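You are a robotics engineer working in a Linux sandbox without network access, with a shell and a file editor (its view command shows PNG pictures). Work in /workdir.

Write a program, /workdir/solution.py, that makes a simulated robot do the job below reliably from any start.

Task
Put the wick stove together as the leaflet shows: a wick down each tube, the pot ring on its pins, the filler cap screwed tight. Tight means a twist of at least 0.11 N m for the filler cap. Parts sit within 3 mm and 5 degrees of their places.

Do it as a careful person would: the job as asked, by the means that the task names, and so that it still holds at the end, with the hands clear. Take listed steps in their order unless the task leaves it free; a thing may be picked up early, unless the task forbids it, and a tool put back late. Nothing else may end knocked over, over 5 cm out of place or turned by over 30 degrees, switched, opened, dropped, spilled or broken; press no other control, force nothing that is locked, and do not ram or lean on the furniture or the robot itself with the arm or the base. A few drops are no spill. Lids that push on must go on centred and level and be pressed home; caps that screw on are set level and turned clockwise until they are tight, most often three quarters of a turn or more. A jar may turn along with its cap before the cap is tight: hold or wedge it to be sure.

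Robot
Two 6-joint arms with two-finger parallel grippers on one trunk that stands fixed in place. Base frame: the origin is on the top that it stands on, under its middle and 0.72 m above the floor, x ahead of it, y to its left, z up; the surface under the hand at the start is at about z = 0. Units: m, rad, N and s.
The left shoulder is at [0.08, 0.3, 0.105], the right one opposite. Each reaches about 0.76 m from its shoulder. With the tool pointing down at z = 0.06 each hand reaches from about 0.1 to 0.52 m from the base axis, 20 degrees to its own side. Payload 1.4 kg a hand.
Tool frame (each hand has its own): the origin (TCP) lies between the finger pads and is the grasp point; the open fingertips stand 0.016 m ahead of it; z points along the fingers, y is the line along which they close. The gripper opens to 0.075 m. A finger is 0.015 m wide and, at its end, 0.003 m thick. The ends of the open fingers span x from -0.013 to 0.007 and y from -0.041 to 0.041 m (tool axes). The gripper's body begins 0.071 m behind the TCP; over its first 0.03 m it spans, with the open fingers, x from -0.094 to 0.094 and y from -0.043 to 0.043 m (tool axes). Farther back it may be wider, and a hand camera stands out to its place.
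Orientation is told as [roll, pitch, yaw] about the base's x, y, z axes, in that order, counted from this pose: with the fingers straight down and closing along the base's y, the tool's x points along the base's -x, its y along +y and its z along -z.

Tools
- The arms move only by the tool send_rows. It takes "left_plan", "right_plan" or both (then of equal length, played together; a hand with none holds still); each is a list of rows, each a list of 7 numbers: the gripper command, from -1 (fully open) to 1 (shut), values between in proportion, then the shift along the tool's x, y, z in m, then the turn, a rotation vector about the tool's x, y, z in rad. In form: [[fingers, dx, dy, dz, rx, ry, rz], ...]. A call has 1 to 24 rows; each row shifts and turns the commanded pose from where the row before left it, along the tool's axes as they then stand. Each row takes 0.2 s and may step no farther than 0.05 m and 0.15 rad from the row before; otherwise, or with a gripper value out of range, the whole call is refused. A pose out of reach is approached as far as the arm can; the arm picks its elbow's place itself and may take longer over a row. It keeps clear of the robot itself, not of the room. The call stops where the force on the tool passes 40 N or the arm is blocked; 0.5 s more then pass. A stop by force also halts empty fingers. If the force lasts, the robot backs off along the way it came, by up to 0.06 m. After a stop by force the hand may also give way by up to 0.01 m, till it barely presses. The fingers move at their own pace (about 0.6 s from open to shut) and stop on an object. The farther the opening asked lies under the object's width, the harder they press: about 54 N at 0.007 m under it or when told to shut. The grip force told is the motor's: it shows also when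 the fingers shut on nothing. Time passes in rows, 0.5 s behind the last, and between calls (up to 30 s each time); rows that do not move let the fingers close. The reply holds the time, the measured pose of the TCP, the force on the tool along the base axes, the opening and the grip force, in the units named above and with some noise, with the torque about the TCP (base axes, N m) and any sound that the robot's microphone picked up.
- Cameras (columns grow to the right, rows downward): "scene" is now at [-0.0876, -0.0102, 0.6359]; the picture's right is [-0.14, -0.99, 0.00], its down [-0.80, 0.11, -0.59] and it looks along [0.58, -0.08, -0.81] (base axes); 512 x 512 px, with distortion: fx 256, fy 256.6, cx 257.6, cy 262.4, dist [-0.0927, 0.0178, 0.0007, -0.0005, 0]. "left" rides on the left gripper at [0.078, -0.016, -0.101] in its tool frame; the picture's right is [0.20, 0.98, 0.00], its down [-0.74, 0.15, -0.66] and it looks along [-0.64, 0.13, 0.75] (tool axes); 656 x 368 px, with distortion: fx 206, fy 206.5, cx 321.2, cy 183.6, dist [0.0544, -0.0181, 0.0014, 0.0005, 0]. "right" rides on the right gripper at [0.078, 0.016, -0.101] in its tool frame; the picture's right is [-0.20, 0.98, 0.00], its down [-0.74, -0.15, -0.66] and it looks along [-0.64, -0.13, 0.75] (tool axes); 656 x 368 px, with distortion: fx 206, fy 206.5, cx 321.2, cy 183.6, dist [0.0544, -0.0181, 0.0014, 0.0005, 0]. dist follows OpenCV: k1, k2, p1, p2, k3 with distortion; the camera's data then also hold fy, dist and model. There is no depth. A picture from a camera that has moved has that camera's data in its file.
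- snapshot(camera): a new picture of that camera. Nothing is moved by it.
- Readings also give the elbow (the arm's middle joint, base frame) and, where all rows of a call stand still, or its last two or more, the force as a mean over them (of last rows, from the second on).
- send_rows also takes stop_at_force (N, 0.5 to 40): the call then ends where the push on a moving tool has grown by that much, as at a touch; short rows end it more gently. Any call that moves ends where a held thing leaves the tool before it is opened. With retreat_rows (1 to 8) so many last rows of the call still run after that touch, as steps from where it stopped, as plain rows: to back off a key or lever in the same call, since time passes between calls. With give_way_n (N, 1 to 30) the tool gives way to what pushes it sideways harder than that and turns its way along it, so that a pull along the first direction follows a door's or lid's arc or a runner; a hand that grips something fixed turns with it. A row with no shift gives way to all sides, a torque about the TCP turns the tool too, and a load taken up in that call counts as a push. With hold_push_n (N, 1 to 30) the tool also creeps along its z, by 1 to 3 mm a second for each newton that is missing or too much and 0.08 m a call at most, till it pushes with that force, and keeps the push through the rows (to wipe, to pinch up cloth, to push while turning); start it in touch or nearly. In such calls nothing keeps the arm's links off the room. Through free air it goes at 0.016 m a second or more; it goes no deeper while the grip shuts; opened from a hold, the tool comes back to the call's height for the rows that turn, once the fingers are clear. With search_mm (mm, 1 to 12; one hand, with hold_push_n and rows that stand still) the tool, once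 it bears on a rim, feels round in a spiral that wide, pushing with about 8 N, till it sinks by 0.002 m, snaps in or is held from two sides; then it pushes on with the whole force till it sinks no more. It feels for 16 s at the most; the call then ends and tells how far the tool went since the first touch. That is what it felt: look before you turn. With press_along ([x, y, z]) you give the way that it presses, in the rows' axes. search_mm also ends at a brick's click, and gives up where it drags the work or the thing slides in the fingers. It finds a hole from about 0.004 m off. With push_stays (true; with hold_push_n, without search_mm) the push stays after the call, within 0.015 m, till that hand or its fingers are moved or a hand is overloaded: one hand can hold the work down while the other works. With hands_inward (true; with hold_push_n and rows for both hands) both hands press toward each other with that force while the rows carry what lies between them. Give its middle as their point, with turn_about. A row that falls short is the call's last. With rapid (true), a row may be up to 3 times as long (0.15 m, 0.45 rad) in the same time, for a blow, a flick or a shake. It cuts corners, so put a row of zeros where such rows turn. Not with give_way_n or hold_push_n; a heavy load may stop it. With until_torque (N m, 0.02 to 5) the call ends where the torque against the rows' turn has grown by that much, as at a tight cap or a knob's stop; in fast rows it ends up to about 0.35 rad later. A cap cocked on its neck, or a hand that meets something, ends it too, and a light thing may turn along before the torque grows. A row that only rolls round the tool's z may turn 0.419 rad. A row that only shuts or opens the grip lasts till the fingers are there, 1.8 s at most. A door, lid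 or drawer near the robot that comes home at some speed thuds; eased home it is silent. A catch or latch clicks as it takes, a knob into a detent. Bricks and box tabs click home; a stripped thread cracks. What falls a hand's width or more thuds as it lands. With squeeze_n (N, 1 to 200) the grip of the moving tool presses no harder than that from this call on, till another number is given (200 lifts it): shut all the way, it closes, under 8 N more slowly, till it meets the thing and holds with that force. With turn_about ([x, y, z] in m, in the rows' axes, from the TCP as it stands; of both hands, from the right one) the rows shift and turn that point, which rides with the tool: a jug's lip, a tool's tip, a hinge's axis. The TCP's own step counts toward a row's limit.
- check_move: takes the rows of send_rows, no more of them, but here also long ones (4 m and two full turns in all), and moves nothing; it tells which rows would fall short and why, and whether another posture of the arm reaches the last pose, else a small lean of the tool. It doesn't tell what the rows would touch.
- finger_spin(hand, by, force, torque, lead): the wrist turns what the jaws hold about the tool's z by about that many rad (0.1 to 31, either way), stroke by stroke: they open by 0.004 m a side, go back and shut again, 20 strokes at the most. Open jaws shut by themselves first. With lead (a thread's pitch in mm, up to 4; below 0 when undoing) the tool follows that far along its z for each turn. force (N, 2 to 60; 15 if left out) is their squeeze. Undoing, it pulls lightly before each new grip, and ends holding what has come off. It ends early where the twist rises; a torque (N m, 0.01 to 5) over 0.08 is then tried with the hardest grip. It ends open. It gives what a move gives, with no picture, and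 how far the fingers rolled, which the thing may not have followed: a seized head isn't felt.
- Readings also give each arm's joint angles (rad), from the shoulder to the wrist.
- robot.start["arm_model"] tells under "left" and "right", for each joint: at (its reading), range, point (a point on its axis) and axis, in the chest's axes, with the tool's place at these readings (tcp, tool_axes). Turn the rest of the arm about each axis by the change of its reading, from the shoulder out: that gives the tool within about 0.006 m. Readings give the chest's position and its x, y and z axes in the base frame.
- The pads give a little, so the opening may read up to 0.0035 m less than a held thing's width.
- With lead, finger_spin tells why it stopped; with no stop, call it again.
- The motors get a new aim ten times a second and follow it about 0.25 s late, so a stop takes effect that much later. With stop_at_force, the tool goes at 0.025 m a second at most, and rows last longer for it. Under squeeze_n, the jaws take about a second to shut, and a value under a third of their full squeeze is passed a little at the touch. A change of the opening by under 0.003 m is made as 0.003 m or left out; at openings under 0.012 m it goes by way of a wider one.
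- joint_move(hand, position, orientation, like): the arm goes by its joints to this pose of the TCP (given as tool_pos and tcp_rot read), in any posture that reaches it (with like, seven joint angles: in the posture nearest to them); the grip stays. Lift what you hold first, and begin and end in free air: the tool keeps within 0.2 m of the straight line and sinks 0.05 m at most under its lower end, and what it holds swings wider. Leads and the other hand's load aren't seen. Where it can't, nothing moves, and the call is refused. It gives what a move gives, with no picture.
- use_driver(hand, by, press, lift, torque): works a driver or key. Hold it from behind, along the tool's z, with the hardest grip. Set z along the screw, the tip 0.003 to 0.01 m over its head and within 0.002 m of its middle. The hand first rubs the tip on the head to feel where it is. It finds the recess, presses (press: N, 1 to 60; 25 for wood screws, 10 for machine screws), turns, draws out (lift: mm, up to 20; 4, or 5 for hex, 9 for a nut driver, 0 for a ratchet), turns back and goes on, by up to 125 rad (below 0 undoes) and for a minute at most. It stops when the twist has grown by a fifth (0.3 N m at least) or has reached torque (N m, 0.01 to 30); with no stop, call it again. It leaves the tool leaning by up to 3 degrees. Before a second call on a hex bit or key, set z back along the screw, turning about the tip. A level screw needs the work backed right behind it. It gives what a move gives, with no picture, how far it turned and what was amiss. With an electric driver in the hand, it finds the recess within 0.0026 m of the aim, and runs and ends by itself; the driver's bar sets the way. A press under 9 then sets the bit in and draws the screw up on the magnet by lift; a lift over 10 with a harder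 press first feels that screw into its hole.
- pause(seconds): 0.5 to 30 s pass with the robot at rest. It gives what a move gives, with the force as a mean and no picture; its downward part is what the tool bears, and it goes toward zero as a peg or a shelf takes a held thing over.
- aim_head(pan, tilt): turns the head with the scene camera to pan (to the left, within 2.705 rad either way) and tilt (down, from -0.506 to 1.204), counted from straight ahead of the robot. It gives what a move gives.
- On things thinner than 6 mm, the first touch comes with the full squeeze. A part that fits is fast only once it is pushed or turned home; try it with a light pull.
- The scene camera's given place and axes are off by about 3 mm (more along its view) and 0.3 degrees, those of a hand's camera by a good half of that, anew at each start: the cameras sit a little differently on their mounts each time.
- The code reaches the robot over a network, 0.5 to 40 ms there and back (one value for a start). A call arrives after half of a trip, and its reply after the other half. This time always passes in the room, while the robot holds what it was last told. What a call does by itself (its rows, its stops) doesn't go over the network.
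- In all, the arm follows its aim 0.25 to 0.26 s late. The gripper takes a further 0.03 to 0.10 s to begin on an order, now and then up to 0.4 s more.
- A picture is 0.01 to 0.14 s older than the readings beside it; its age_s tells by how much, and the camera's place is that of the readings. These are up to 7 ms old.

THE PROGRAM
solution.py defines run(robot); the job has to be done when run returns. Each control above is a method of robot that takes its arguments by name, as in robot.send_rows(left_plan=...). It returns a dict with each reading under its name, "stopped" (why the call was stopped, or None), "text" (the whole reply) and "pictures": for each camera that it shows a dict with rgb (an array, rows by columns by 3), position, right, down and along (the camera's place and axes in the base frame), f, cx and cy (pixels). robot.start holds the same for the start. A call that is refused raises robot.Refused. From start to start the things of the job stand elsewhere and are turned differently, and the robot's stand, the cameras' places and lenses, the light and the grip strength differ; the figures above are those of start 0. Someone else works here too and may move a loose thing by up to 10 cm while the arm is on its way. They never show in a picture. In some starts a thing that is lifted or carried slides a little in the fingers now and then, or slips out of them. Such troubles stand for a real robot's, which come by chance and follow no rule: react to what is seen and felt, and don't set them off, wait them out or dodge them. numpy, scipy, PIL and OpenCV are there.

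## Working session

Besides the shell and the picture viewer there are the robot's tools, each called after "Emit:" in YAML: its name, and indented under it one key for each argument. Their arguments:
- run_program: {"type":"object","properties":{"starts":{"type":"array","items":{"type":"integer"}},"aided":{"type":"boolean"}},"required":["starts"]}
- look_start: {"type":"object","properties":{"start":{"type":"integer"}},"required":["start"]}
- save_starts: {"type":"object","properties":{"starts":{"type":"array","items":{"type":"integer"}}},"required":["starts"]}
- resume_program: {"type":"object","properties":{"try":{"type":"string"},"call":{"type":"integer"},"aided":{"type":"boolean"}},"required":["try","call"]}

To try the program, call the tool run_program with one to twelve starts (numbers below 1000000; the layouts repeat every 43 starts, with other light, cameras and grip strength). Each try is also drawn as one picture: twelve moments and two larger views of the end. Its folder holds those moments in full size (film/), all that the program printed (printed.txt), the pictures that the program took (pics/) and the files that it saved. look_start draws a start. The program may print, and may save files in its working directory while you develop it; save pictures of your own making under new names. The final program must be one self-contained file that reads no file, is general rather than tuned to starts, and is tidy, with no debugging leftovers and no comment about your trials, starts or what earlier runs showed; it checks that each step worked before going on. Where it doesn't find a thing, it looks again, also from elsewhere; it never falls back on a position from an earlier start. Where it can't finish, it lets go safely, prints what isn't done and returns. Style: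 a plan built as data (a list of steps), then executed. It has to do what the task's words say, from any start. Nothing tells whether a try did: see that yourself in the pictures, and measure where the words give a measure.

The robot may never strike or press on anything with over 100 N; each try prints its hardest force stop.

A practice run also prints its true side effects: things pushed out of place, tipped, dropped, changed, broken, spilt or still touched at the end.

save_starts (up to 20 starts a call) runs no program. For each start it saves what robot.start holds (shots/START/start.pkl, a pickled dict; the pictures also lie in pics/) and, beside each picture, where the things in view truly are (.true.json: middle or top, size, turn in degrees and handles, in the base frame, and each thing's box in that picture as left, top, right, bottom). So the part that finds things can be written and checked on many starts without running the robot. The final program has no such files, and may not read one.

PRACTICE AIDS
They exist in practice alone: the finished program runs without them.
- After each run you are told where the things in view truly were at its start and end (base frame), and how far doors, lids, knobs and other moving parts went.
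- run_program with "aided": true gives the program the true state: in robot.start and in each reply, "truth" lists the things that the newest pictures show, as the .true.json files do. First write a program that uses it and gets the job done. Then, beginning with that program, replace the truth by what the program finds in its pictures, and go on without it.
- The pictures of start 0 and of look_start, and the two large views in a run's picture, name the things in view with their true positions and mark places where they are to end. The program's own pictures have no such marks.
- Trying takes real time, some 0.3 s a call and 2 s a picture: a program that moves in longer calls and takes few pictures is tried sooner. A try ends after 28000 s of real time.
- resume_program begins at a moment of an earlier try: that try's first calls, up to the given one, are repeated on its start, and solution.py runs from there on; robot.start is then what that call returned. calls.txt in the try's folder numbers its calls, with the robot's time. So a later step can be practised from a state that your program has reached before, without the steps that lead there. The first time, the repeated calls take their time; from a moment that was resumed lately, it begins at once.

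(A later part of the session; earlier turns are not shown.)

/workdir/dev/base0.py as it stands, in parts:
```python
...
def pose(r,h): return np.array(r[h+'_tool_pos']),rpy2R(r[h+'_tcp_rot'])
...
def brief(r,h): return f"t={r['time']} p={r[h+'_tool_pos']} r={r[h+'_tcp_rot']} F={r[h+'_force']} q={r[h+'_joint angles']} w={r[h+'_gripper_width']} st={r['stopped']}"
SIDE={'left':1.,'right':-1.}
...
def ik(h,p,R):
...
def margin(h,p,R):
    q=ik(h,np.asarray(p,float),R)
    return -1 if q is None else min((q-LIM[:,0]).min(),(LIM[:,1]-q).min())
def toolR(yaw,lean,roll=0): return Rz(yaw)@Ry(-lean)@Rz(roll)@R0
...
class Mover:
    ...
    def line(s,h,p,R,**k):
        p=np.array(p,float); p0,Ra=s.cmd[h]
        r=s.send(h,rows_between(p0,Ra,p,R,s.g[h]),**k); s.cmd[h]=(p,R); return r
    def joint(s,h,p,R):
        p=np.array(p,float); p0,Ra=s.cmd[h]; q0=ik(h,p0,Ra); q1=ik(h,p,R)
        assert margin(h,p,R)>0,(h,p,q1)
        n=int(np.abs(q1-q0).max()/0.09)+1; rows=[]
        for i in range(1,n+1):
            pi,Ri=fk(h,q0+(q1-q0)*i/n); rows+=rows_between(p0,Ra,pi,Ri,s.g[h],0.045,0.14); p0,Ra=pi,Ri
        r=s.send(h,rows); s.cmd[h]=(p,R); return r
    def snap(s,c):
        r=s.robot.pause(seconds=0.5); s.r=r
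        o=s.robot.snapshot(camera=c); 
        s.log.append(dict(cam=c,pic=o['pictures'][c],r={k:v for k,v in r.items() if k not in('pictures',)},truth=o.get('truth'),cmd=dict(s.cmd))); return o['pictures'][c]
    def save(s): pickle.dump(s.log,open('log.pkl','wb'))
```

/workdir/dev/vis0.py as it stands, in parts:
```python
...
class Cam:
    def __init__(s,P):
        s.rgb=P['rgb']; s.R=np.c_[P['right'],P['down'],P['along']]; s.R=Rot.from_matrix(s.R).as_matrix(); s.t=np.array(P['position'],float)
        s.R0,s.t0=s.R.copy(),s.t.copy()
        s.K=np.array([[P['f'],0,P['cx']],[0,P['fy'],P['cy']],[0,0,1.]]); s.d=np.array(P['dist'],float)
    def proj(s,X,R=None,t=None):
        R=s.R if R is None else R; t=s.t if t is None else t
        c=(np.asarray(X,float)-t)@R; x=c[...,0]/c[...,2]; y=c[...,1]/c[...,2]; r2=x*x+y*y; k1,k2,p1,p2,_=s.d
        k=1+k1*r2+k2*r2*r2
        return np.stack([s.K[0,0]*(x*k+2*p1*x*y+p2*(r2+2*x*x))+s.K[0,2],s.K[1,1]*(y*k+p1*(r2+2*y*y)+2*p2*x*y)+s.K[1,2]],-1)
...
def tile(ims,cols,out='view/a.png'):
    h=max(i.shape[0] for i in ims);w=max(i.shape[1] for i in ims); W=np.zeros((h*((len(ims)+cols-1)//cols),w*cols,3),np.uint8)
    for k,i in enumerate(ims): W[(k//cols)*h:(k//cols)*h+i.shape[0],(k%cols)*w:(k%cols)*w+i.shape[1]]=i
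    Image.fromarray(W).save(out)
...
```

View /workdir/view/a.png

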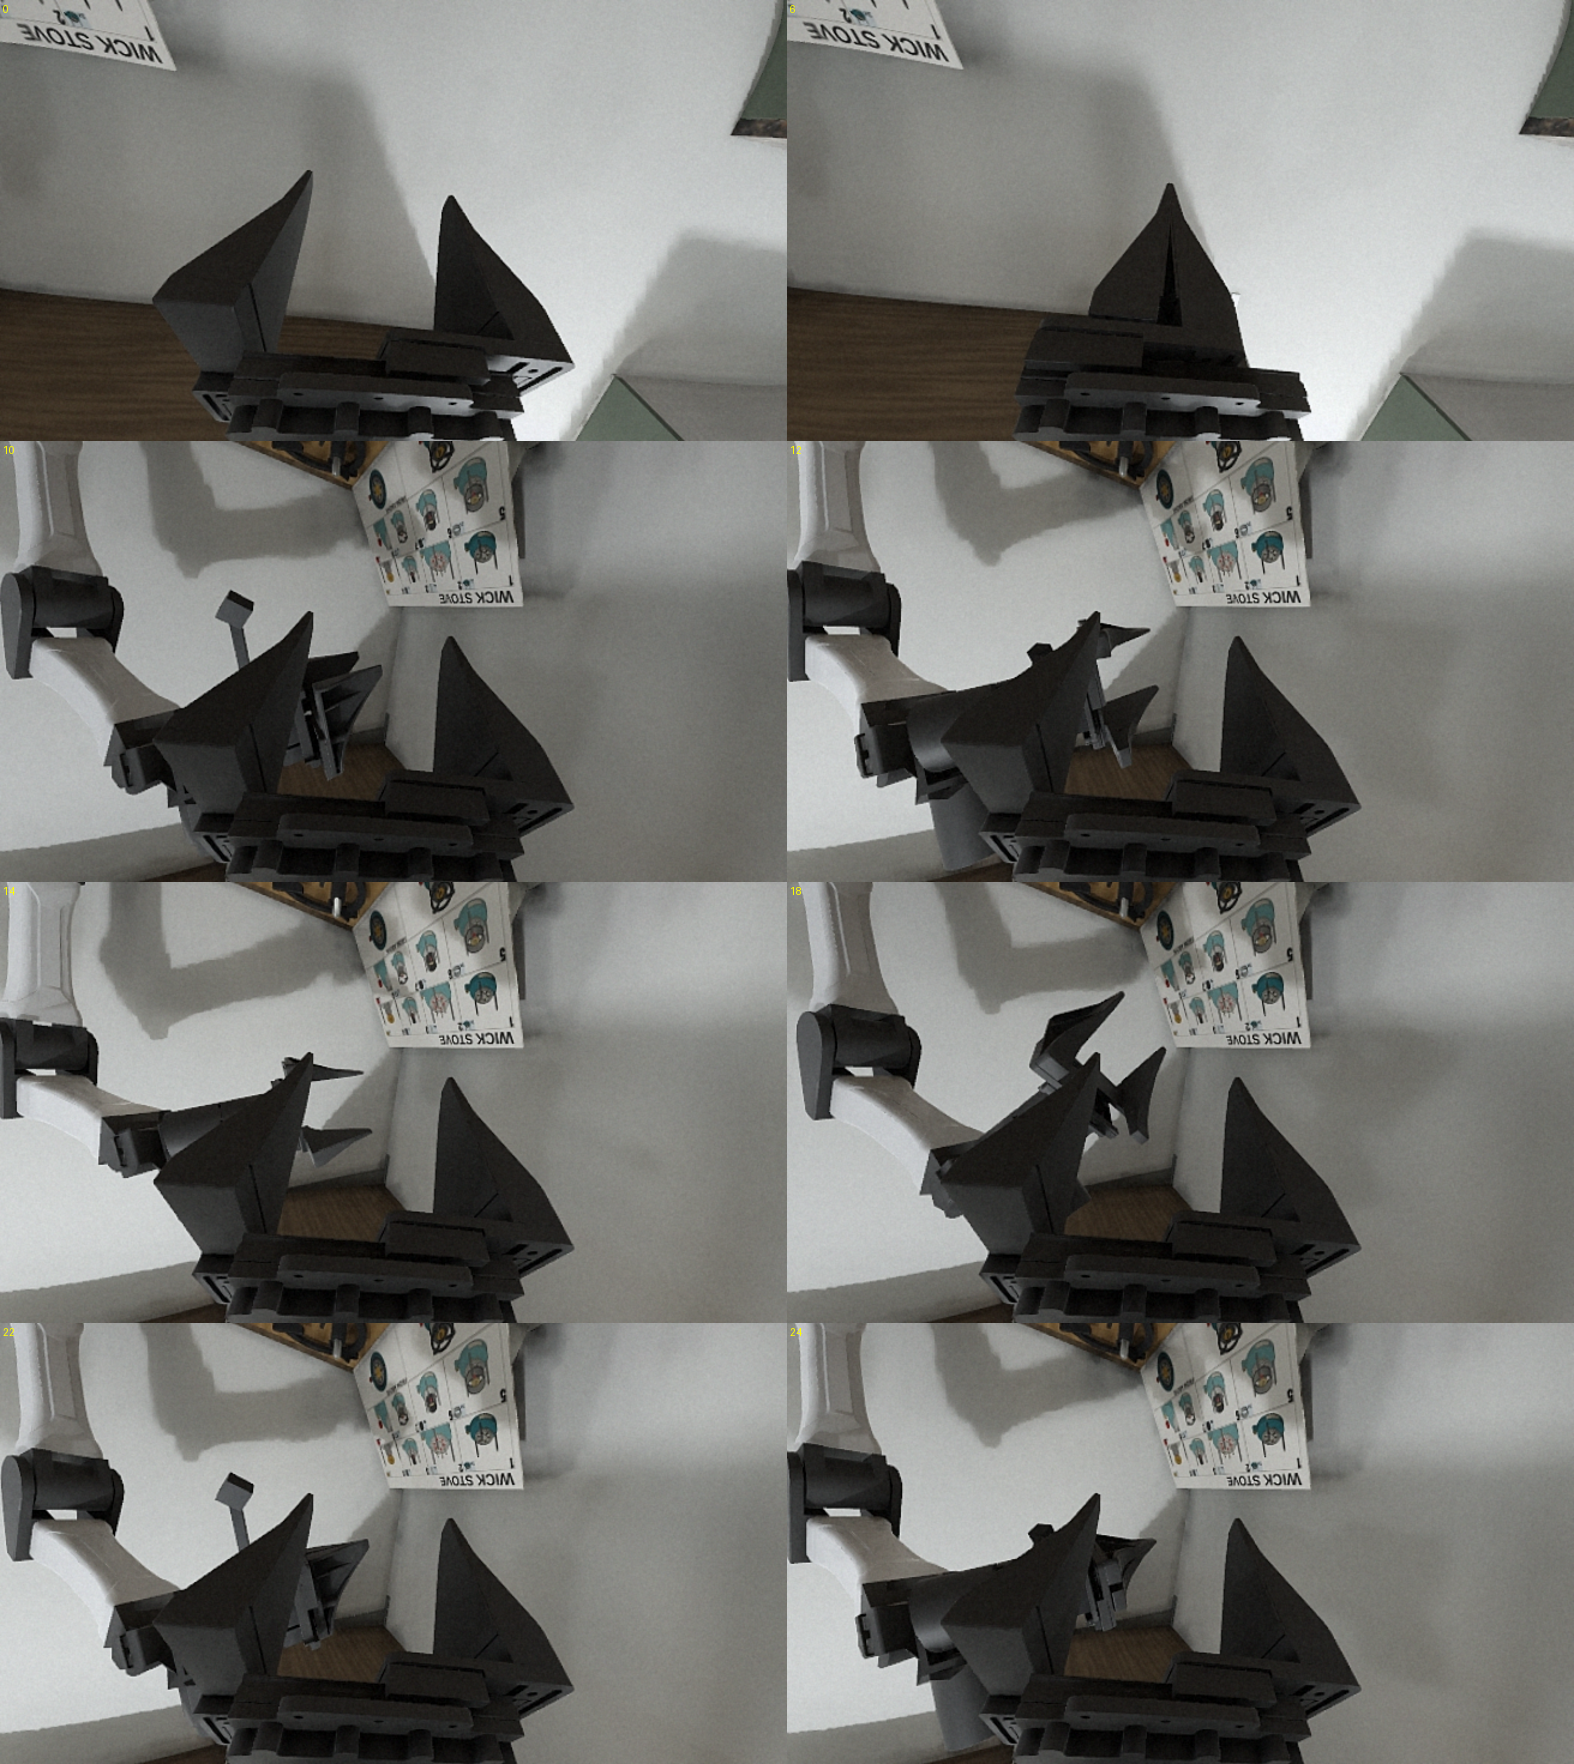

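```bash
cd /workdir; cat > dev/exp.py <<'E'
POSES=[([0.50,-0.08,0.41],toolR(-0.1,1.45,0)),([0.50,-0.08,0.43],toolR(-0.1,1.45,1.57)),([0.50,-0.08,0.43],toolR(-0.1,1.45,-1.57)),([0.56,-0.08,0.43],toolR(-0.1,1.45,0)),([0.42,-0.02,0.40],toolR(1.5,1.45,0))]
def run(robot):
    m=Mover(robot)
    for h in SIDE:
        m.line(h,m.cmd[h][0]+[0,0,0.05],toolR(0,0.3)); m.joint(h,[0.40,0.3*SIDE[h],0.33],toolR(0,1.2))
    m.g['left']=1
    m.joint('left',[0.40,0.09,0.39],toolR(-1.5,1.6))
    for g in [-1,1]:
      m.g['right']=g
      for p,R in POSES:
        if margin('right',p,R)<0.02: print('skip',p); continue
        m.joint('right',p,R); m.snap('left'); print(len(m.log)-1,brief(m.r,'right'))
    m.save()
E
cat dev/base0.py dev/exp.py > solution.py; python3 -c "
from solution import *
print(ik('left',np.array([0.40,0.09,0.39]),toolR(-1.5,1.6)))
for p,R in POSES: print(ik('right',np.array(p),R))
"
```

```text
[ 0.13001269 -0.03635375  1.64948776 -0.18775761  0.20289312  0.14247765]
[0.69845475 0.20513246 1.09675083 0.44114321 2.36179968 0.12306621]
[ 0.78562588  0.28644659  1.09181185  0.38205989  2.4475537  -1.42360557]
[0.61751262 0.01986073 1.41394025 0.29673276 2.28196725 1.67477487]
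[0.60528019 0.5767791  0.44475981 0.7073473  2.26988894 0.10223297]
[ 0.33301725  0.22174104  1.07973849  0.56894613  0.42054074 -0.27487397]
```

Emit:
run_program:
  starts: [4]
  aided: true

```text
start 4: the program ran to its end; ended at 70 s after 37 calls; force stops 0; side effects: none; picture: runs/008_start4/film.png
truly, at the start (base frame, m): waxed wick middle [0.3, 0.295, 0.044], turned -90.0 degrees; waxed wick middle [0.34, 0.295, 0.044], turned -90.0 degrees; waxed wick middle [0.38, 0.295, 0.044], turned -90.0 degrees; waxed wick middle [0.3, 0.255, 0.044], turned -90.0 degrees; waxed wick middle [0.34, 0.255, 0.044], turned -90.0 degrees; waxed wick middle [0.38, 0.255, 0.044], turned -90.0 degrees; inner sleeve middle [0.496, 0.229, 0.053], turned 21.0 degrees; outer sleeve middle [0.274, 0.387, 0.055], turned -179.0 degrees; wind shield middle [0.542, 0.406, 0.04], turned -2.0 degrees; flame spreader middle [0.199, -0.176, 0.028], turned -128.0 degrees; pot ring middle [0.42, -0.236, 0.039], turned -90.0 degrees; filler cap middle [0.295, -0.297, 0.024], turned -68.0 degrees; wick board middle [0.36, 0.07, 0.022], turned -90.0 degrees; stove tank middle [0.315, 0.059, 0.111], turned -90.0 degrees; wick stove leaflet middle [0.628, -0.19, 0.133], turned -90.0 degrees
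truly, at the end (base frame, m): inner sleeve middle [0.496, 0.229, 0.053], turned 21.0 degrees; outer sleeve middle [0.274, 0.387, 0.055], turned -179.0 degrees; wind shield middle [0.542, 0.406, 0.04], turned -2.0 degrees; flame spreader middle [0.199, -0.176, 0.028], turned -128.0 degrees; pot ring middle [0.42, -0.236, 0.039], turned -90.0 degrees; filler cap middle [0.295, -0.297, 0.024], turned -68.0 degrees; stove tank middle [0.315, 0.059, 0.111], turned -90.0 degrees; wick board middle [0.36, 0.07, 0.022], turned -90.0 degrees; wick stove leaflet middle [0.628, -0.19, 0.133], turned -90.0 degrees
0 t=13.7 p=[0.4982, -0.0821, 0.4081] r=[-0.037, -1.442, -0.059] F=[1.1, 0.1, 0.8] q=[0.695, 0.192, 0.0, 1.114, 0.447, 2.353, 0.124] w=0.075 st=None
1 t=18.9 p=[0.4992, -0.0811, 0.4316] r=[-1.452, -0.005, 1.469] F=[0.6, 0.2, 0.3] q=[0.785, 0.283, 0.0, 1.093, 0.38, 2.449, -1.422] w=0.075 st=None
2 t=28.0 p=[0.5, -0.0783, 0.4284] r=[1.448, -0.009, -1.67] F=[0.8, 0.6, 0.5] q=[0.621, 0.023, 0.0, 1.415, 0.295, 2.285, 1.669] w=0.075 st=None
3 t=33.2 p=[0.5598, -0.079, 0.4289] r=[-0.039, -1.445, -0.061] F=[2.3, 2.0, 2.9] q=[0.607, 0.59, 0.0, 0.421, 0.726, 2.272, 0.101] w=0.075 st=None
4 t=39.0 p=[0.4207, -0.0182, 0.3988] r=[0.014, -1.447, 1.482] F=[0.3, -0.1, 0.2] q=[0.337, 0.225, 0.0, 1.079, 0.569, 0.428, -0.274] w=0.075 st=None
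5 t=45.1 p=[0.5009, -0.079, 0.4084] r=[-0.026, -1.449, -0.07] F=[-1.3, -0.3, -0.8] q=[0.698, 0.208, 0.0, 1.1, 0.438, 2.356, 0.12] w=0.0 st=None
6 t=50.3 p=[0.4999, -0.0806, 0.4312] r=[-1.452, -0.005, 1.471] F=[-0.4, -0.5, -1.3] q=[0.784, 0.283, 0.0, 1.093, 0.379, 2.445, -1.424] w=0.0 st=None
7 t=59.4 p=[0.501, -0.0793, 0.4273] r=[1.447, -0.009, -1.672] F=[-0.2, 1.0, 0.9] q=[0.618, 0.024, 0.0, 1.415, 0.297, 2.283, 1.672] w=0.0 st=None
8 t=64.5 p=[0.5571, -0.0809, 0.4368] r=[0.093, -1.457, -0.192] F=[0.4, -0.3, 2.0] q=[0.607, 0.59, 0.0, 0.394, 0.733, 2.272, 0.106] w=0.0 st=None
9 t=70.3 p=[0.4225, -0.0189, 0.3977] r=[0.045, -1.445, 1.455] F=[1.7, 0.2, 1.5] q=[0.333, 0.237, 0.0, 1.061, 0.585, 0.422, -0.281] w=0.0 st=None
```

```bash
cd /workdir; cat > dev/t.py <<'E'
from vis0 import *
L=pickle.load(open('runs/008_start4/log.pkl','rb'))
ims=[]
def rect(i,plane,val,sc=2200,rng=(-0.30,0.05,-0.12,0.12)):
    c=Cam(L[i]['pic']); p,R=pose(L[i]['r'],'right')
    print(i,'cam in tool',R.T@(c.t-p))
    z=np.arange(rng[0],rng[1],1/sc); o=np.arange(rng[2],rng[3],1/sc); Z,O=np.meshgrid(z,o)
    X=np.stack([O,0*O+val,Z],-1) if plane=='y' else np.stack([0*O+val,O,Z],-1)
    uv=c.proj(X@R.T+p).astype(np.float32)
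    g=((c.rgb/255.)**0.6*255).astype(np.uint8)
    im=cv2.remap(g,uv[...,0],uv[...,1],cv2.INTER_CUBIC)
    for v in np.arange(-0.3,0.051,0.02):
        u=int((v-rng[0])*sc); im[::4,min(u,im.shape[1]-1)]=(255,0,0); cv2.putText(im,f'{v*1000:.0f}',(u-10,10),0,0.35,(255,255,0))
    for v in np.arange(-0.12,0.121,0.02):
        u=min(int((v-rng[2])*sc),im.shape[0]-1); im[u,::4]=(255,0,0); cv2.putText(im,f'{v*1000:.0f}',(0,u+4),0,0.35,(255,255,0))
    return im
tile([rect(0,'y',0.0),rect(8,'y',0.0),rect(1,'x',-0.02),rect(2,'x',-0.02),rect(6,'x',-0.02),rect(7,'x',-0.02)],2)
E
python3 dev/t.py
```

```text
0 cam in tool [ 0.1162  0.2571 -0.1329]
8 cam in tool [ 0.1525  0.247  -0.1901]
1 cam in tool [-0.2539  0.1408 -0.1334]
2 cam in tool [ 0.253  -0.1344 -0.1335]
6 cam in tool [-0.2533  0.14   -0.1336]
7 cam in tool [ 0.2532 -0.1333 -0.1351]
```

View /workdir/view/a.png

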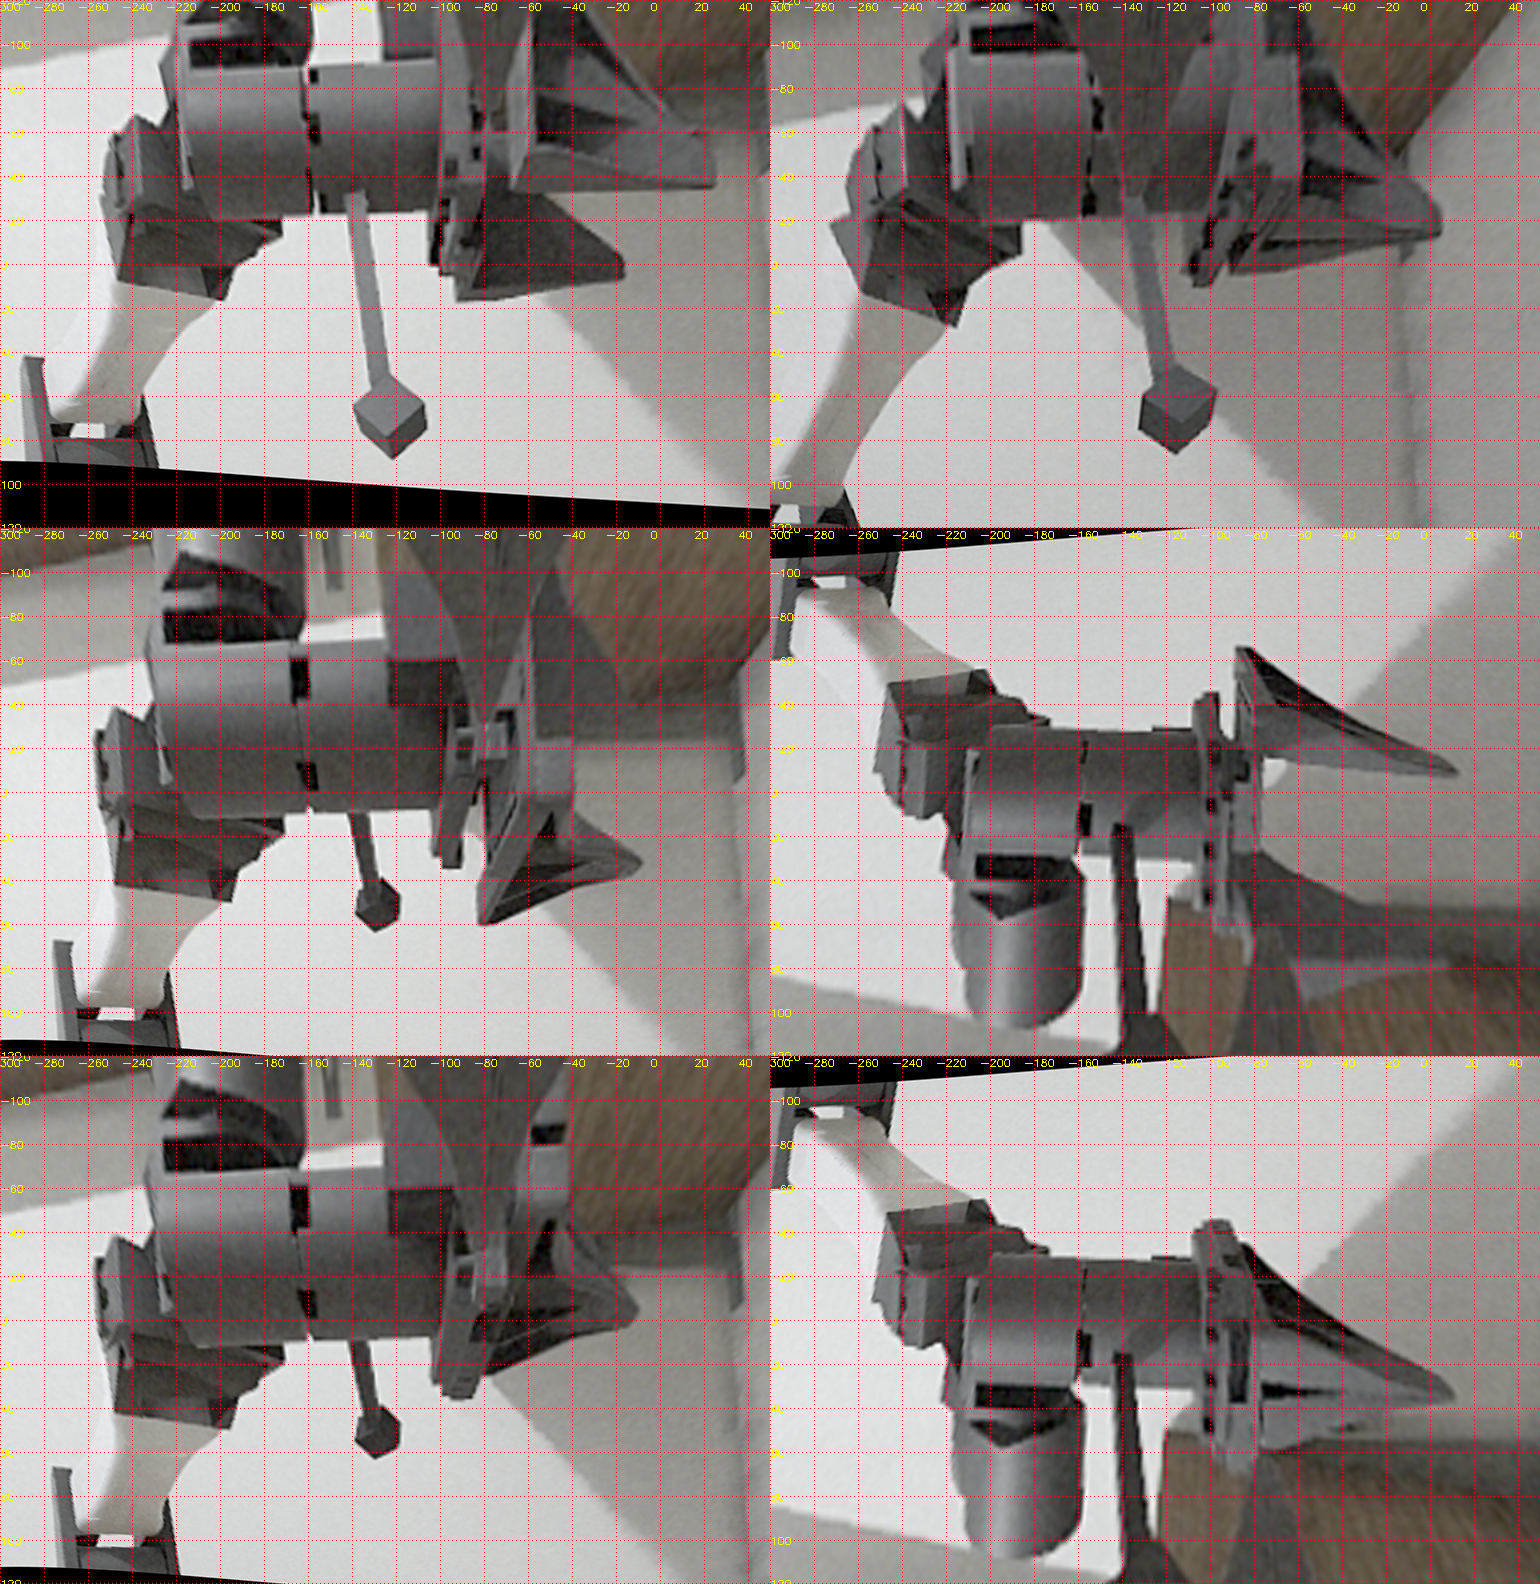

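```bash
cd /workdir; cat > dev/t.py <<'E'
from vis0 import *
L=pickle.load(open('runs/007_start4/log.pkl','rb'))
ims=[]
def rect(i,h,val,sc=5000,rng=(-0.10,0.03,-0.10,0.02),plane='y'):
    c=Cam(L[i]['pic']); p,R=pose(L[i]['r'],h)
    z=np.arange(rng[0],rng[1],1/sc); o=np.arange(rng[2],rng[3],1/sc); Z,O=np.meshgrid(z,o)
    X=np.stack([O,0*O+val,Z],-1) if plane=='y' else np.stack([0*O+val,O,Z],-1)
    uv=c.proj(X@R.T+p).astype(np.float32)
    g=((c.rgb/255.)**0.5*255).astype(np.uint8)
    im=cv2.remap(g,uv[...,0],uv[...,1],cv2.INTER_CUBIC)
    for v in np.arange(rng[0],rng[1],0.01):
        u=int((v-rng[0])*sc); im[::4,min(u,im.shape[1]-1)]=(255,0,0); cv2.putText(im,f'{v*1000:.0f}',(u-10,10),0,0.35,(255,255,0))
    for v in np.arange(rng[2],rng[3],0.01):
        u=min(int((v-rng[2])*sc),im.shape[0]-1); im[u,::4]=(255,0,0); cv2.putText(im,f'{v*1000:.0f}',(0,u+4),0,0.35,(255,255,0))
    return im
tile([rect(0,'left',0.0375),rect(1,'right',-0.0375),rect(2,'left',0.003,rng=(-0.1,0.03,-0.07,0.07),plane='x'),rect(6,'left',0.003,rng=(-0.1,0.03,-0.07,0.07),plane='x')],2)
E
python3 dev/t.py
```

```text
(no output)
```

View /workdir/view/a.png

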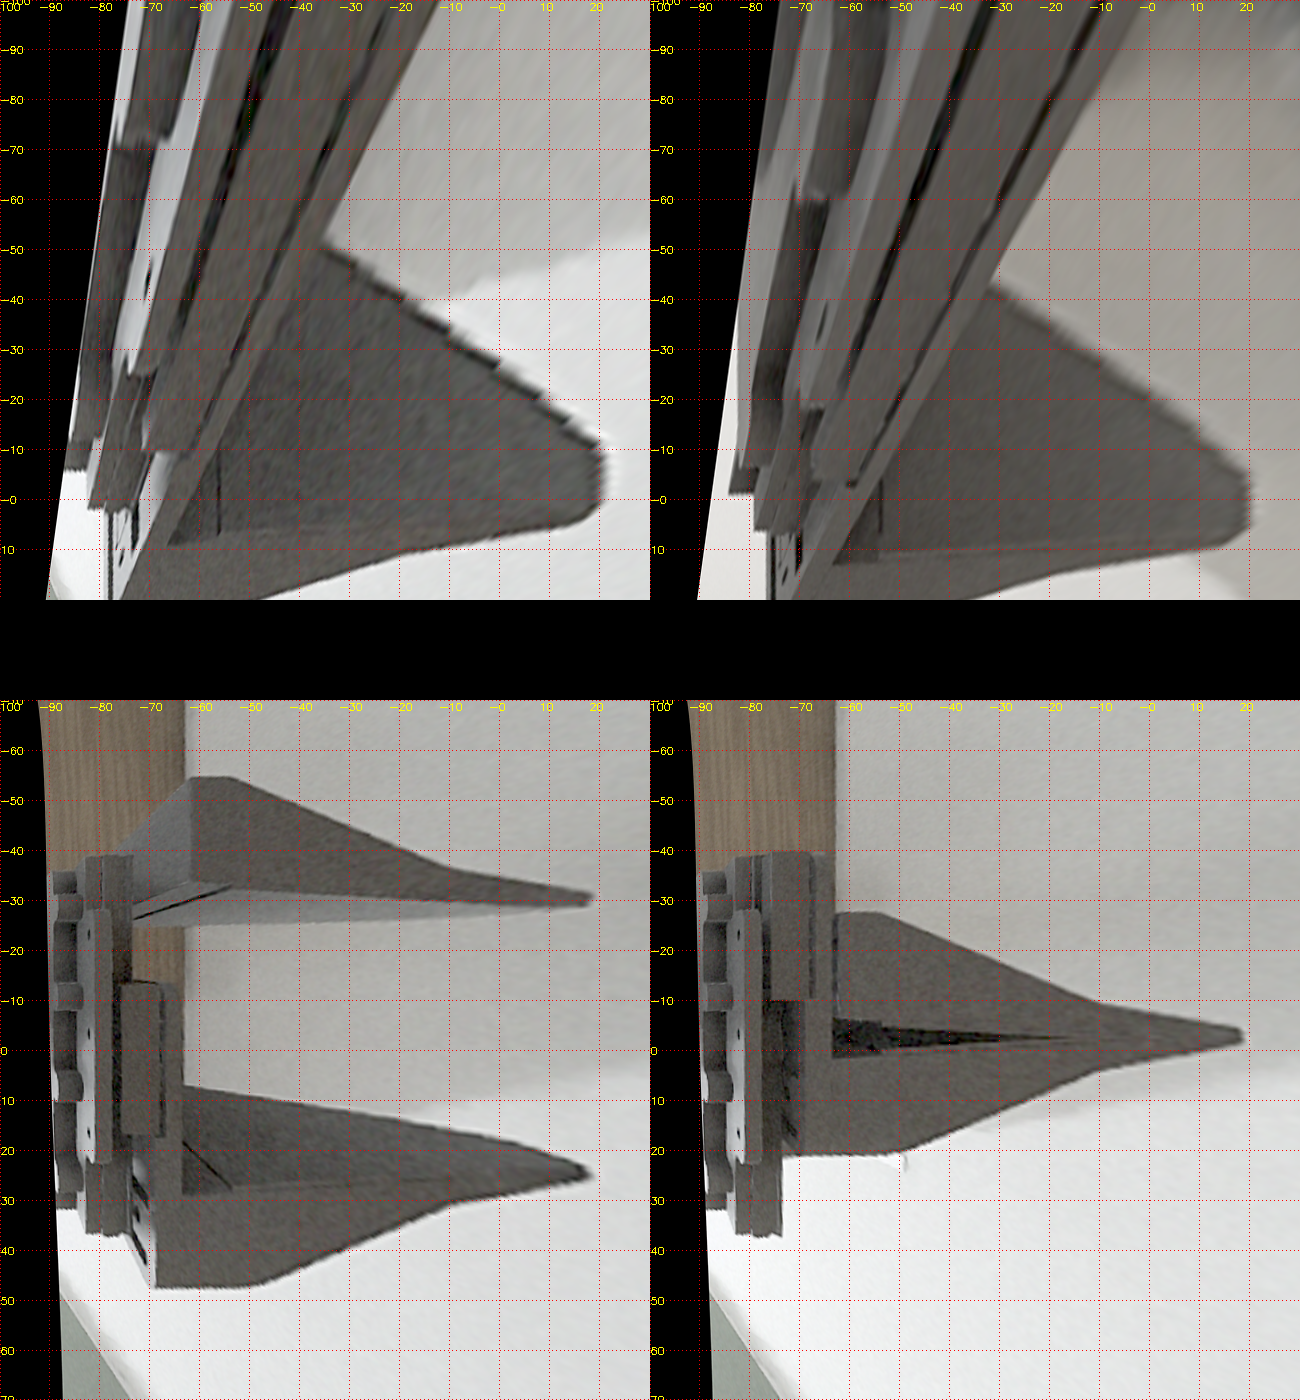

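```bash
mkdir -p /workdir/src; cd /workdir; cat > src/a_geometry.py <<'E'
import cv2
import numpy as np
from scipy.optimize import least_squares
from scipy.spatial.transform import Rotation

# ======================================================================================
# Geometry. A pose is a 4 x 4 matrix; lengths are in m, angles in rad.
# ======================================================================================

UP = np.array([0.0, 0.0, 1.0])
DEG = np.pi / 180


def rot(vector):
    return cv2.Rodrigues(np.asarray(vector, float))[0]


def rot_vector(matrix):
    return Rotation.from_matrix(matrix).as_rotvec()


def rot_x(angle):
    return rot([angle, 0, 0])


def rot_y(angle):
    return rot([0, angle, 0])


def rot_z(angle):
    return rot([0, 0, angle])


def pose_of(axes=None, place=(0, 0, 0)):
    pose = np.eye(4)
    if axes is not None:
        pose[:3, :3] = axes
    pose[:3, 3] = place
    return pose


def inverse(pose):
    return pose_of(pose[:3, :3].T, -pose[:3, :3].T @ pose[:3, 3])


def carry(pose, points):
    return np.asarray(points, float) @ pose[:3, :3].T + pose[:3, 3]


def shifted(pose, by):
    return pose_of(pose[:3, :3], pose[:3, 3] + by)


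def turned(pose, vector, about=None):
    """The pose turned by a rotation vector (outer axes) about a point, or its own origin."""
    about = pose[:3, 3] if about is None else np.asarray(about, float)
    turn = rot(vector)
    return pose_of(turn @ pose[:3, :3], about + turn @ (pose[:3, 3] - about))


def nudged(pose, step, about=None):
    """The pose shifted by step[:3] and turned by step[3:6], in the outer axes."""
    return shifted(turned(pose, step[3:6], about), step[:3])


def gap(start, end):
    """The step that nudges one pose onto another."""
    return np.r_[end[:3, 3] - start[:3, 3], rot_vector(end[:3, :3] @ start[:3, :3].T)]


def length(vector):
    return float(np.linalg.norm(vector))


def unit(vectors):
    vectors = np.asarray(vectors, float)
    return vectors / np.maximum(np.linalg.norm(vectors, axis=-1, keepdims=True), 1e-12)


def heading(angle):
    angle = np.asarray(angle, float)
    return np.stack([np.cos(angle), np.sin(angle), np.zeros_like(angle)], -1)


def wrapped(angle, period=2 * np.pi):
    return (angle + period / 2) % period - period / 2


def swing(start, end):
    """The shortest rotation vector that takes one direction to another."""
    axis = np.cross(start, end)
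    return unit(axis) * np.arctan2(length(axis), np.dot(start, end))


def tilt_of(pose):
    return float(np.arccos(np.clip(pose[2, 2], -1, 1)))


def yaw_of(pose):
    return float(np.arctan2(pose[1, 0], pose[0, 0]))
E
cat > dev/core0.py <<'E'
import sys,pickle
exec(open('/workdir/src/a_geometry.py').read())
from PIL import Image
np.set_printoptions(precision=4,suppress=True,linewidth=200)
DARK,TEAL,RED,BRASS,HOLE,PALE,GREY,ANY=range(8)
def likeness(rgb):
    r,g,b=np.moveaxis(np.log(np.maximum(rgb,0)+8.),-1,0)
    return np.stack([-np.maximum(np.maximum(r,g),b),(g+b)/2-r,r-g,g-b,-b,b,-2*np.abs(r-b)],-1)
class Picture:
    def __init__(s,shot):
        s.told=pose_of(Rotation.from_matrix(np.c_[shot['right'],shot['down'],shot['along']]).as_matrix(),shot['position'])
        s.raw=shot['rgb']; s.rgb=cv2.GaussianBlur(shot['rgb'].astype(np.float32),(0,0),0.6)
        s.K=np.array([[shot['f'],0,shot['cx']],[0,shot['fy'],shot['cy']],[0,0,1.]]); s.d=np.array(shot['dist'],float)
    def pixels(s,c):
        z=np.maximum(c[...,2],1e-3); x=c[...,0]/z; y=c[...,1]/z; r2=np.minimum(x*x+y*y,4); k1,k2,p1,p2,_=s.d
        k=1+k1*r2+k2*r2*r2
        return np.stack([s.K[0,0]*(x*k+2*p1*x*y+p2*(r2+2*x*x))+s.K[0,2],s.K[1,1]*(y*k+p1*(r2+2*y*y)+2*p2*x*y)+s.K[1,2]],-1)
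    def inside(s,uv,m=4): return (uv[...,0]>m)&(uv[...,1]>m)&(uv[...,0]<s.rgb.shape[1]-1-m)&(uv[...,1]<s.rgb.shape[0]-1-m)
    def marks(s,uv,n,look,reach,K=3):
        d=np.arange(-reach-2.5,reach+2.51,0.5); t=n[:,::-1]*[1,-1]
        prof=0
        for a in (-1,0,1):
            g=(uv[:,None]+d[None,:,None]*n[:,None]+a*t[:,None]).astype(np.float32)
            prof=prof+cv2.remap(s.rgb,g[...,0],g[...,1],cv2.INTER_CUBIC,borderMode=cv2.BORDER_REPLICATE)/3
        gr=np.linalg.norm(prof[:,5:-3]-prof[:,3:-5],axis=-1)
        Lk=likeness(prof); diff=Lk[:,:-8]-Lk[:,8:]
        lg=np.log(np.maximum(prof,0)+8); anyd=np.abs(lg[:,:-8]-lg[:,8:]).max(-1)
        diff=np.concatenate([diff,anyd[...,None]],-1)[np.arange(len(uv)),:,look][:,1:-1]
        a,b,c=gr[:,:-2],gr[:,1:-1],gr[:,2:]
        peak=(b>=a)&(b>c); pos=d[5:-5]+0.25*(a-c)/np.minimum(a-2*b+c,-1e-6)
        st=np.where(peak,np.tanh(np.maximum(diff-0.04,0)/0.3)*np.tanh(b/6),0)
        k=np.argsort(-st,1)[:,:K]
        return np.take_along_axis(np.clip(pos,-99,99),k,1),np.take_along_axis(st,k,1)
def pack(p,t,o,look,ok=True):
    p=np.asarray(p,float); n=len(p)
    return np.c_[p,np.broadcast_to(t,(n,3)),np.broadcast_to(o,(n,3)),np.full(n,look),np.broadcast_to(ok,n)]
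def rim(c,r,n,look,out=1,up=0,ok=True):
    h=heading((np.arange(n)+0.5)*2*np.pi/n)
    return pack(np.asarray(c)+r*h,np.cross(UP,h),out*h+up*UP,look,ok)
def rim_outline(eye,c,r,n,look,up):
    e=rim(c,r,n,look,1,up); v=eye-e[:,:3]; h=unit(e[:,:3]-c)
    e[:,10]=((v*h).sum(1)>0)!=(v[:,2]*up>0); return e
def flanks(eye,c,r,z0,z1,n,look):
    d=eye[:2]-np.asarray(c)[:2]; a=np.arctan2(d[1],d[0]); b=np.arccos(min(r/length(d),1)); out=[]
    for s in (-1,1):
        h=heading(a+s*b); z=z0+(np.arange(n)+0.5)/n*(z1-z0)
        out.append(pack(np.r_[c[:2],0]+r*h+z[:,None]*UP,UP,h,look))
    return np.vstack(out)
def hidden(P,eye,tubes,slack=0.0008):
    v=eye-P; L=np.linalg.norm(v,axis=1); v=v/L[:,None]; hid=np.zeros(len(P),bool)
    a=(v[:,:2]**2).sum(1)+1e-12; vz=np.where(np.abs(v[:,2])<1e-9,1e-9,v[:,2])
    for x,y,ri,ro,z0,z1 in tubes:
        q=P[:,:2]-[x,y]; b=(q*v[:,:2]).sum(1); c=(q*q).sum(1)
        def span(r):
            D=b*b-a*(c-r*r); s=np.sqrt(np.maximum(D,0)); return np.where(D>0,(-b-s)/a,np.inf),np.where(D>0,(-b+s)/a,-np.inf)
        t0,t1=span(ro-slack); ta,tb=(z0+slack-P[:,2])/vz,(z1-slack-P[:,2])/vz
        lo=np.maximum(np.maximum(t0,np.minimum(ta,tb)),0.001); hi=np.minimum(np.minimum(t1,np.maximum(ta,tb)),L)
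        hit=lo<hi
        if ri>0:
            u0,u1=span(ri+slack); hit&=~((u0<=lo)&(hi<=u1))
        hid|=hit
    return hid
def image_edges(pic,T,E):
    c=carry(T,E[:,:3]); uv=pic.pixels(c)
    t=unit(pic.pixels(c+1e-4*E[:,3:6]@T[:3,:3].T)-uv); o=pic.pixels(c+1e-4*E[:,6:9]@T[:3,:3].T)-uv
    n=t[:,::-1]*[1,-1]; n*=np.where((n*o).sum(1)<0,-1,1)[:,None]
    return uv,n,(c[:,2]>0.02)&pic.inside(uv)
def finger_mask(pic,h,w=0.075):
    from base0 import SIDE
    return None
def draw(pic,uv,scale=2,crop=None,col=(255,0,255),im=None):
    x0,y0,x1,y1=crop or (0,0,pic.raw.shape[1],pic.raw.shape[0])
    if im is None: im=cv2.resize(np.ascontiguousarray(pic.raw[y0:y1,x0:x1]),None,fx=scale,fy=scale,interpolation=cv2.INTER_CUBIC)
    for p in uv:
        u=(np.asarray(p)-[x0,y0]+0.5)*scale-0.5
        if np.abs(u).max()<1e4: cv2.circle(im,(int(round(u[0])),int(round(u[1]))),1,col,-1)
    return im
def tile(ims,cols,out='/workdir/view/a.png'):
    h=max(i.shape[0] for i in ims);w=max(i.shape[1] for i in ims); W=np.zeros((h*((len(ims)+cols-1)//cols),w*cols,3),np.uint8)
    for k,i in enumerate(ims): W[(k//cols)*h:(k//cols)*h+i.shape[0],(k%cols)*w:(k%cols)*w+i.shape[1]]=i
    Image.fromarray(W).save(out)
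def coarse(pic,place,E,sigma,n=4000,seed=0):
    """place(x)->T cam<-part"""
    rng=np.random.default_rng(seed); k=len(sigma); uv,nn,ok=image_edges(pic,place(np.zeros(k)),E); E=E[ok&(E[:,9]!=ANY)]
    uv,nn,ok=image_edges(pic,place(np.zeros(k)),E)
    J=np.stack([(pic.pixels(carry(place(np.eye(k)[j]*sigma[j]*0.01),E[:,:3]))-uv)*100 for j in range(k)],-1)
    Lk=likeness(pic.rgb); look=E[:,9].astype(int); H,W=Lk.shape[:2]
    pop=rng.normal(size=(n,k))
    for blur,keep,spread in [(3,60,0.25),(2,30,0.12),(1.5,15,0.06),(1.2,1,0)]:
        B=np.stack([cv2.GaussianBlur(np.ascontiguousarray(Lk[...,i]),(0,0),blur*0.6) for i in range(7)],-1)
        p=uv[None]+np.einsum('nij,mj->mni',J,pop)
        def at(q):
            q=np.rint(q).astype(int); return B[np.clip(q[...,1],0,H-1),np.clip(q[...,0],0,W-1),look]
        sc=np.tanh((at(p-blur*nn)-at(p+blur*nn))/0.5).sum(1)-0.5*(pop**2).sum(1)
        best=pop[np.argsort(-sc)[:keep]]
        pop=np.vstack([best,np.repeat(best,n//keep//2,0)+rng.normal(size=(keep*(n//keep//2),k))*spread])
    return best[0]*sigma
E
cat > dev/ba.py <<'E'
from core0 import *
L=pickle.load(open('runs/006_start4/log.pkl','rb'))
G0=dict(tube=0.038,mouth=0.0065,plate=0.093,plate_r=0.070,under=0.089,post=0.09,post_r=0.006,post_top=0.181,pin_r=0.003,tank_r=0.1,tank_z0=0.002,tank_z1=0.052,neck=0.128,spout_r=0.015,spout_top=0.065,neck_r=0.011,neck_top=0.073,bore=0.007,boss_r=0.023,boss_z=0.101,wick_z=0.058,wick_r=0.004,spout_z0=0.03)
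names=list(G0)
def model(eye,g):
    E=[];T=[]
    for a in np.arange(30,360,60)*DEG: E.append(rim(g['tube']*heading(a)+g['plate']*UP,g['mouth'],12,HOLE))
    for a in np.array([90,-30,-150])*DEG:
        c=g['post']*heading(a); E+=[flanks(eye,c,g['post_r'],0.065,g['post_top'],16,DARK),rim_outline(eye,c+g['post_top']*UP,g['post_r'],12,DARK,1)]
        T+=[(c[0],c[1],0,g['post_r'],0.05,g['post_top']),(c[0],c[1],0,g['pin_r']+0.002,g['post_top'],0.195)]
    E+=[rim_outline(eye,g['plate']*UP,g['plate_r'],60,GREY,1),rim_outline(eye,g['under']*UP,g['plate_r'],60,GREY,-1)]
    E+=[rim_outline(eye,g['tank_z1']*UP,g['tank_r'],60,TEAL,1),rim_outline(eye,g['tank_z0']*UP,g['tank_r'],60,TEAL,-1),flanks(eye,[0,0],g['tank_r'],0.008,0.045,6,TEAL)]
    c=np.array([0,-g['neck'],0])
    E+=[flanks(eye,c,g['spout_r'],0.035,g['spout_top'],5,TEAL),rim_outline(eye,c+g['neck_top']*UP,g['neck_r'],16,BRASS,1),flanks(eye,c,g['neck_r'],g['spout_top'],g['neck_top'],2,BRASS),rim(c+g['neck_top']*UP,g['bore'],12,DARK)]
    E+=[rim(g['boss_z']*UP,g['boss_r'],30,ANY)]
    T+=[(0,0,0,g['tank_r'],0,g['tank_z1']),(0,0,0,g['plate_r'],g['under'],g['plate']),(0,0,0,g['boss_r']+0.002,0.09,g['boss_z']),(0,0,0.052,0.06,0.09,0.099),(0,c[1],0,g['spout_r'],0.03,g['spout_top']),(0,c[1],0,g['neck_r'],0.03,g['neck_top'])]
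    for x in (0.30,0.34,0.38):
        for y in (0.295,0.255):
            c=np.array([x-0.315,y-0.08,0]); E+=[flanks(eye,c,g['wick_r'],0.034,0.054,3,PALE)]
    return np.vstack(E),T
STOVE=pose_of(None,[0.315,0.08,0.015])
def fingers(i):
    im=np.zeros((368,656),np.uint8); P=np.array([[258,132],[120,245],[120,368],[490,368],[490,290],[378,150],[358,160],[355,270],[240,280],[268,140]])
    if L[i]['cam']=='right': P=P*[-1,1]+[643,0]
    cv2.fillPoly(im,[P.astype(np.int32)],1); return cv2.dilate(im,np.ones((9,9),np.uint8))
idx=[0,1,2,3,4,5,6,7,8,9,10,27,28,29,30,31,32,34,35,36,37,50,51,52,53]
idx=idx[:17]
pics={i:Picture(L[i]['pic']) for i in idx}; cams={}
def visible(i,cam,g):
    T=inverse(cam)@STOVE; eye=inverse(T)[:3,3]; E,tubes=model(eye,g); uv,n,ok=image_edges(pics[i],T,E)
    ok&=(E[:,10]>0)&~hidden(E[:,:3],eye,tubes); q=np.clip(np.rint(uv).astype(int),0,[655,367]); ok&=fingers(i)[q[:,1],q[:,0]]==0
    return E,uv,n,ok
for i in idx:
    cam=pics[i].told; E,uv,n,ok=visible(i,cam,G0)
    x=coarse(pics[i],lambda x:inverse(nudged(cam,x))@STOVE,E[ok],np.array([.008]*3+[.04]*3)); cams[i]=nudged(cam,x)
g=dict(G0)
for it,(reach,sig) in enumerate([(8,3),(6,2),(5,1.5),(4,1),(3,0.7),(3,0.6),(3,0.5),(3,0.5)]):
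    nv=len(idx); n_=6*nv+len(names); A=np.zeros((n_,n_)); b=np.zeros(n_); rs=[]
    for k,i in enumerate(idx):
        E,uv,n,ok=visible(i,cams[i],g); uv,n=uv[ok],n[ok]; pos,st=pics[i].marks(uv,n,E[ok,9].astype(int),reach)
        w=st*np.exp(-pos**2/2/(1.5*sig)**2); j=w.argmax(1); r=pos[np.arange(len(j)),j]; w=w.max(1); rs.append(r[w>0.2])
        J=np.zeros((len(r),n_)); eye=(inverse(STOVE)@cams[i])[:3,3]
        for a in range(6): J[:,6*k+a]=((pics[i].pixels(carry(inverse(nudged(cams[i],np.eye(6)[a]*1e-5))@STOVE,E[ok,:3]))-uv)*n).sum(1)/1e-5
        for a,nm in enumerate(names):
            E2,_=model(eye,{**g,nm:g[nm]+1e-5}); J[:,6*nv+a]=((pics[i].pixels(carry(inverse(cams[i])@STOVE,E2[ok,:3]))-uv)*n).sum(1)/1e-5
        A+=J.T@(J*w[:,None])/0.25; b+=J.T@(w*r)/0.25
    pri=np.r_[np.tile([.02]*3+[.1]*3,nv),[0.003 if it>1 else 0.001]*len(names)]
    pri[6*nv+names.index('tank_z0')]=1e-6
    A+=np.diag(1/pri**2); x=np.linalg.solve(A,b)
    for k,i in enumerate(idx): cams[i]=nudged(cams[i],x[6*k:6*k+6])
    for a,nm in enumerate(names): g[nm]+=x[6*nv+a]
    rs=np.concatenate(rs); print(it,len(rs),rs.std())
sd=np.sqrt(np.diag(np.linalg.inv(A)))
print({k:f'{v*1000:.2f}+-{sd[6*nv+a]*1000:.2f}' for a,(k,v) in enumerate(g.items())})
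for i in idx: d=gap(pics[i].told,cams[i]); print(i,(d[:3]*1000).round(1),(d[3:]/DEG).round(2))
pickle.dump((g,cams),open('dev/ba.pkl','wb'))
ims=[]
for i in [0,3,7,9,28,31]:
    E,uv,n,ok=visible(i,cams[i],g); ims.append(draw(pics[i],uv[ok],2,(130,0,530,230)))
tile(ims,2)
E
time python3 dev/ba.py
```

```text
0 4672 1.4733701213410633
1 4630 0.8838070616895176
2 4606 0.7626896244979334
3 4558 0.6616840386656246
4 4408 0.5251372950722388
5 4360 0.4667675511702783
6 4238 0.41252080945321756
7 4218 0.4106785027441862
{'tube': '38.53+-0.04', 'mouth': '6.54+-0.02', 'plate': '88.60+-1.06', 'plate_r': '70.20+-0.06', 'under': '82.29+-1.07', 'post': '89.55+-0.06', 'post_r': '5.78+-0.01', 'post_top': '176.55+-1.07', 'pin_r': '3.00+-3.00', 'tank_r': '101.11+-0.09', 'tank_z0': '2.00+-0.00', 'tank_z1': '43.97+-1.08', 'neck': '127.17+-0.13', 'spout_r': '14.09+-0.08', 'spout_top': '65.00+-3.00', 'neck_r': '10.22+-0.07', 'neck_top': '66.64+-1.07', 'bore': '6.51+-0.07', 'boss_r': '24.10+-0.04', 'boss_z': '95.88+-1.06', 'wick_z': '58.00+-3.00', 'wick_r': '3.04+-0.04', 'spout_z0': '30.00+-3.00'}
0 [ 1.8  4.5 -6.3] [ 0.33 -0.3  -1.61]
1 [-0.   5.9 -6.7] [ 0.82  0.01 -1.64]
2 [ 2.5  2.  -5.9] [ 0.12 -0.55 -1.48]
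3 [-2.   6.1 -6.9] [ 0.16 -0.3  -1.81]
4 [ 3.4  1.3 -5.9] [ 0.28 -0.23 -1.59]
5 [-6.5  2.2 -8.2] [ 0.5  -0.47 -1.57]
6 [ 3.4 -2.9 -5.4] [ 0.49 -0.13 -1.75]
7 [ 1.6  3.7 -7.2] [ 0.92 -0.82 -1.71]
8 [ 0.5  5.6 -8.3] [ 1.77 -0.52 -1.52]
9 [ 3.1  1.9 -6.2] [ 0.19 -1.32 -1.39]
10 [ 1.3  3.6 -6.9] [ 0.6  -0.51 -1.63]
27 [-12.5  12.6  -3.3] [ 3.05 -3.48 -0.1 ]
28 [-10.9  12.5  -2. ] [ 2.69 -3.86 -0.07]
29 [-13.1  13.7  -2.7] [ 2.86 -3.08 -0.11]
30 [-14.1  13.8  -1.5] [ 3.11 -3.12  0.09]
31 [-11.3  11.6  -2.6] [ 2.31 -3.38  0.19]
32 [-16.7  10.1   2.9] [ 3.59 -2.82 -0.07]
real	0m15.511s
user	0m24.862s
sys	0m0.554s
```

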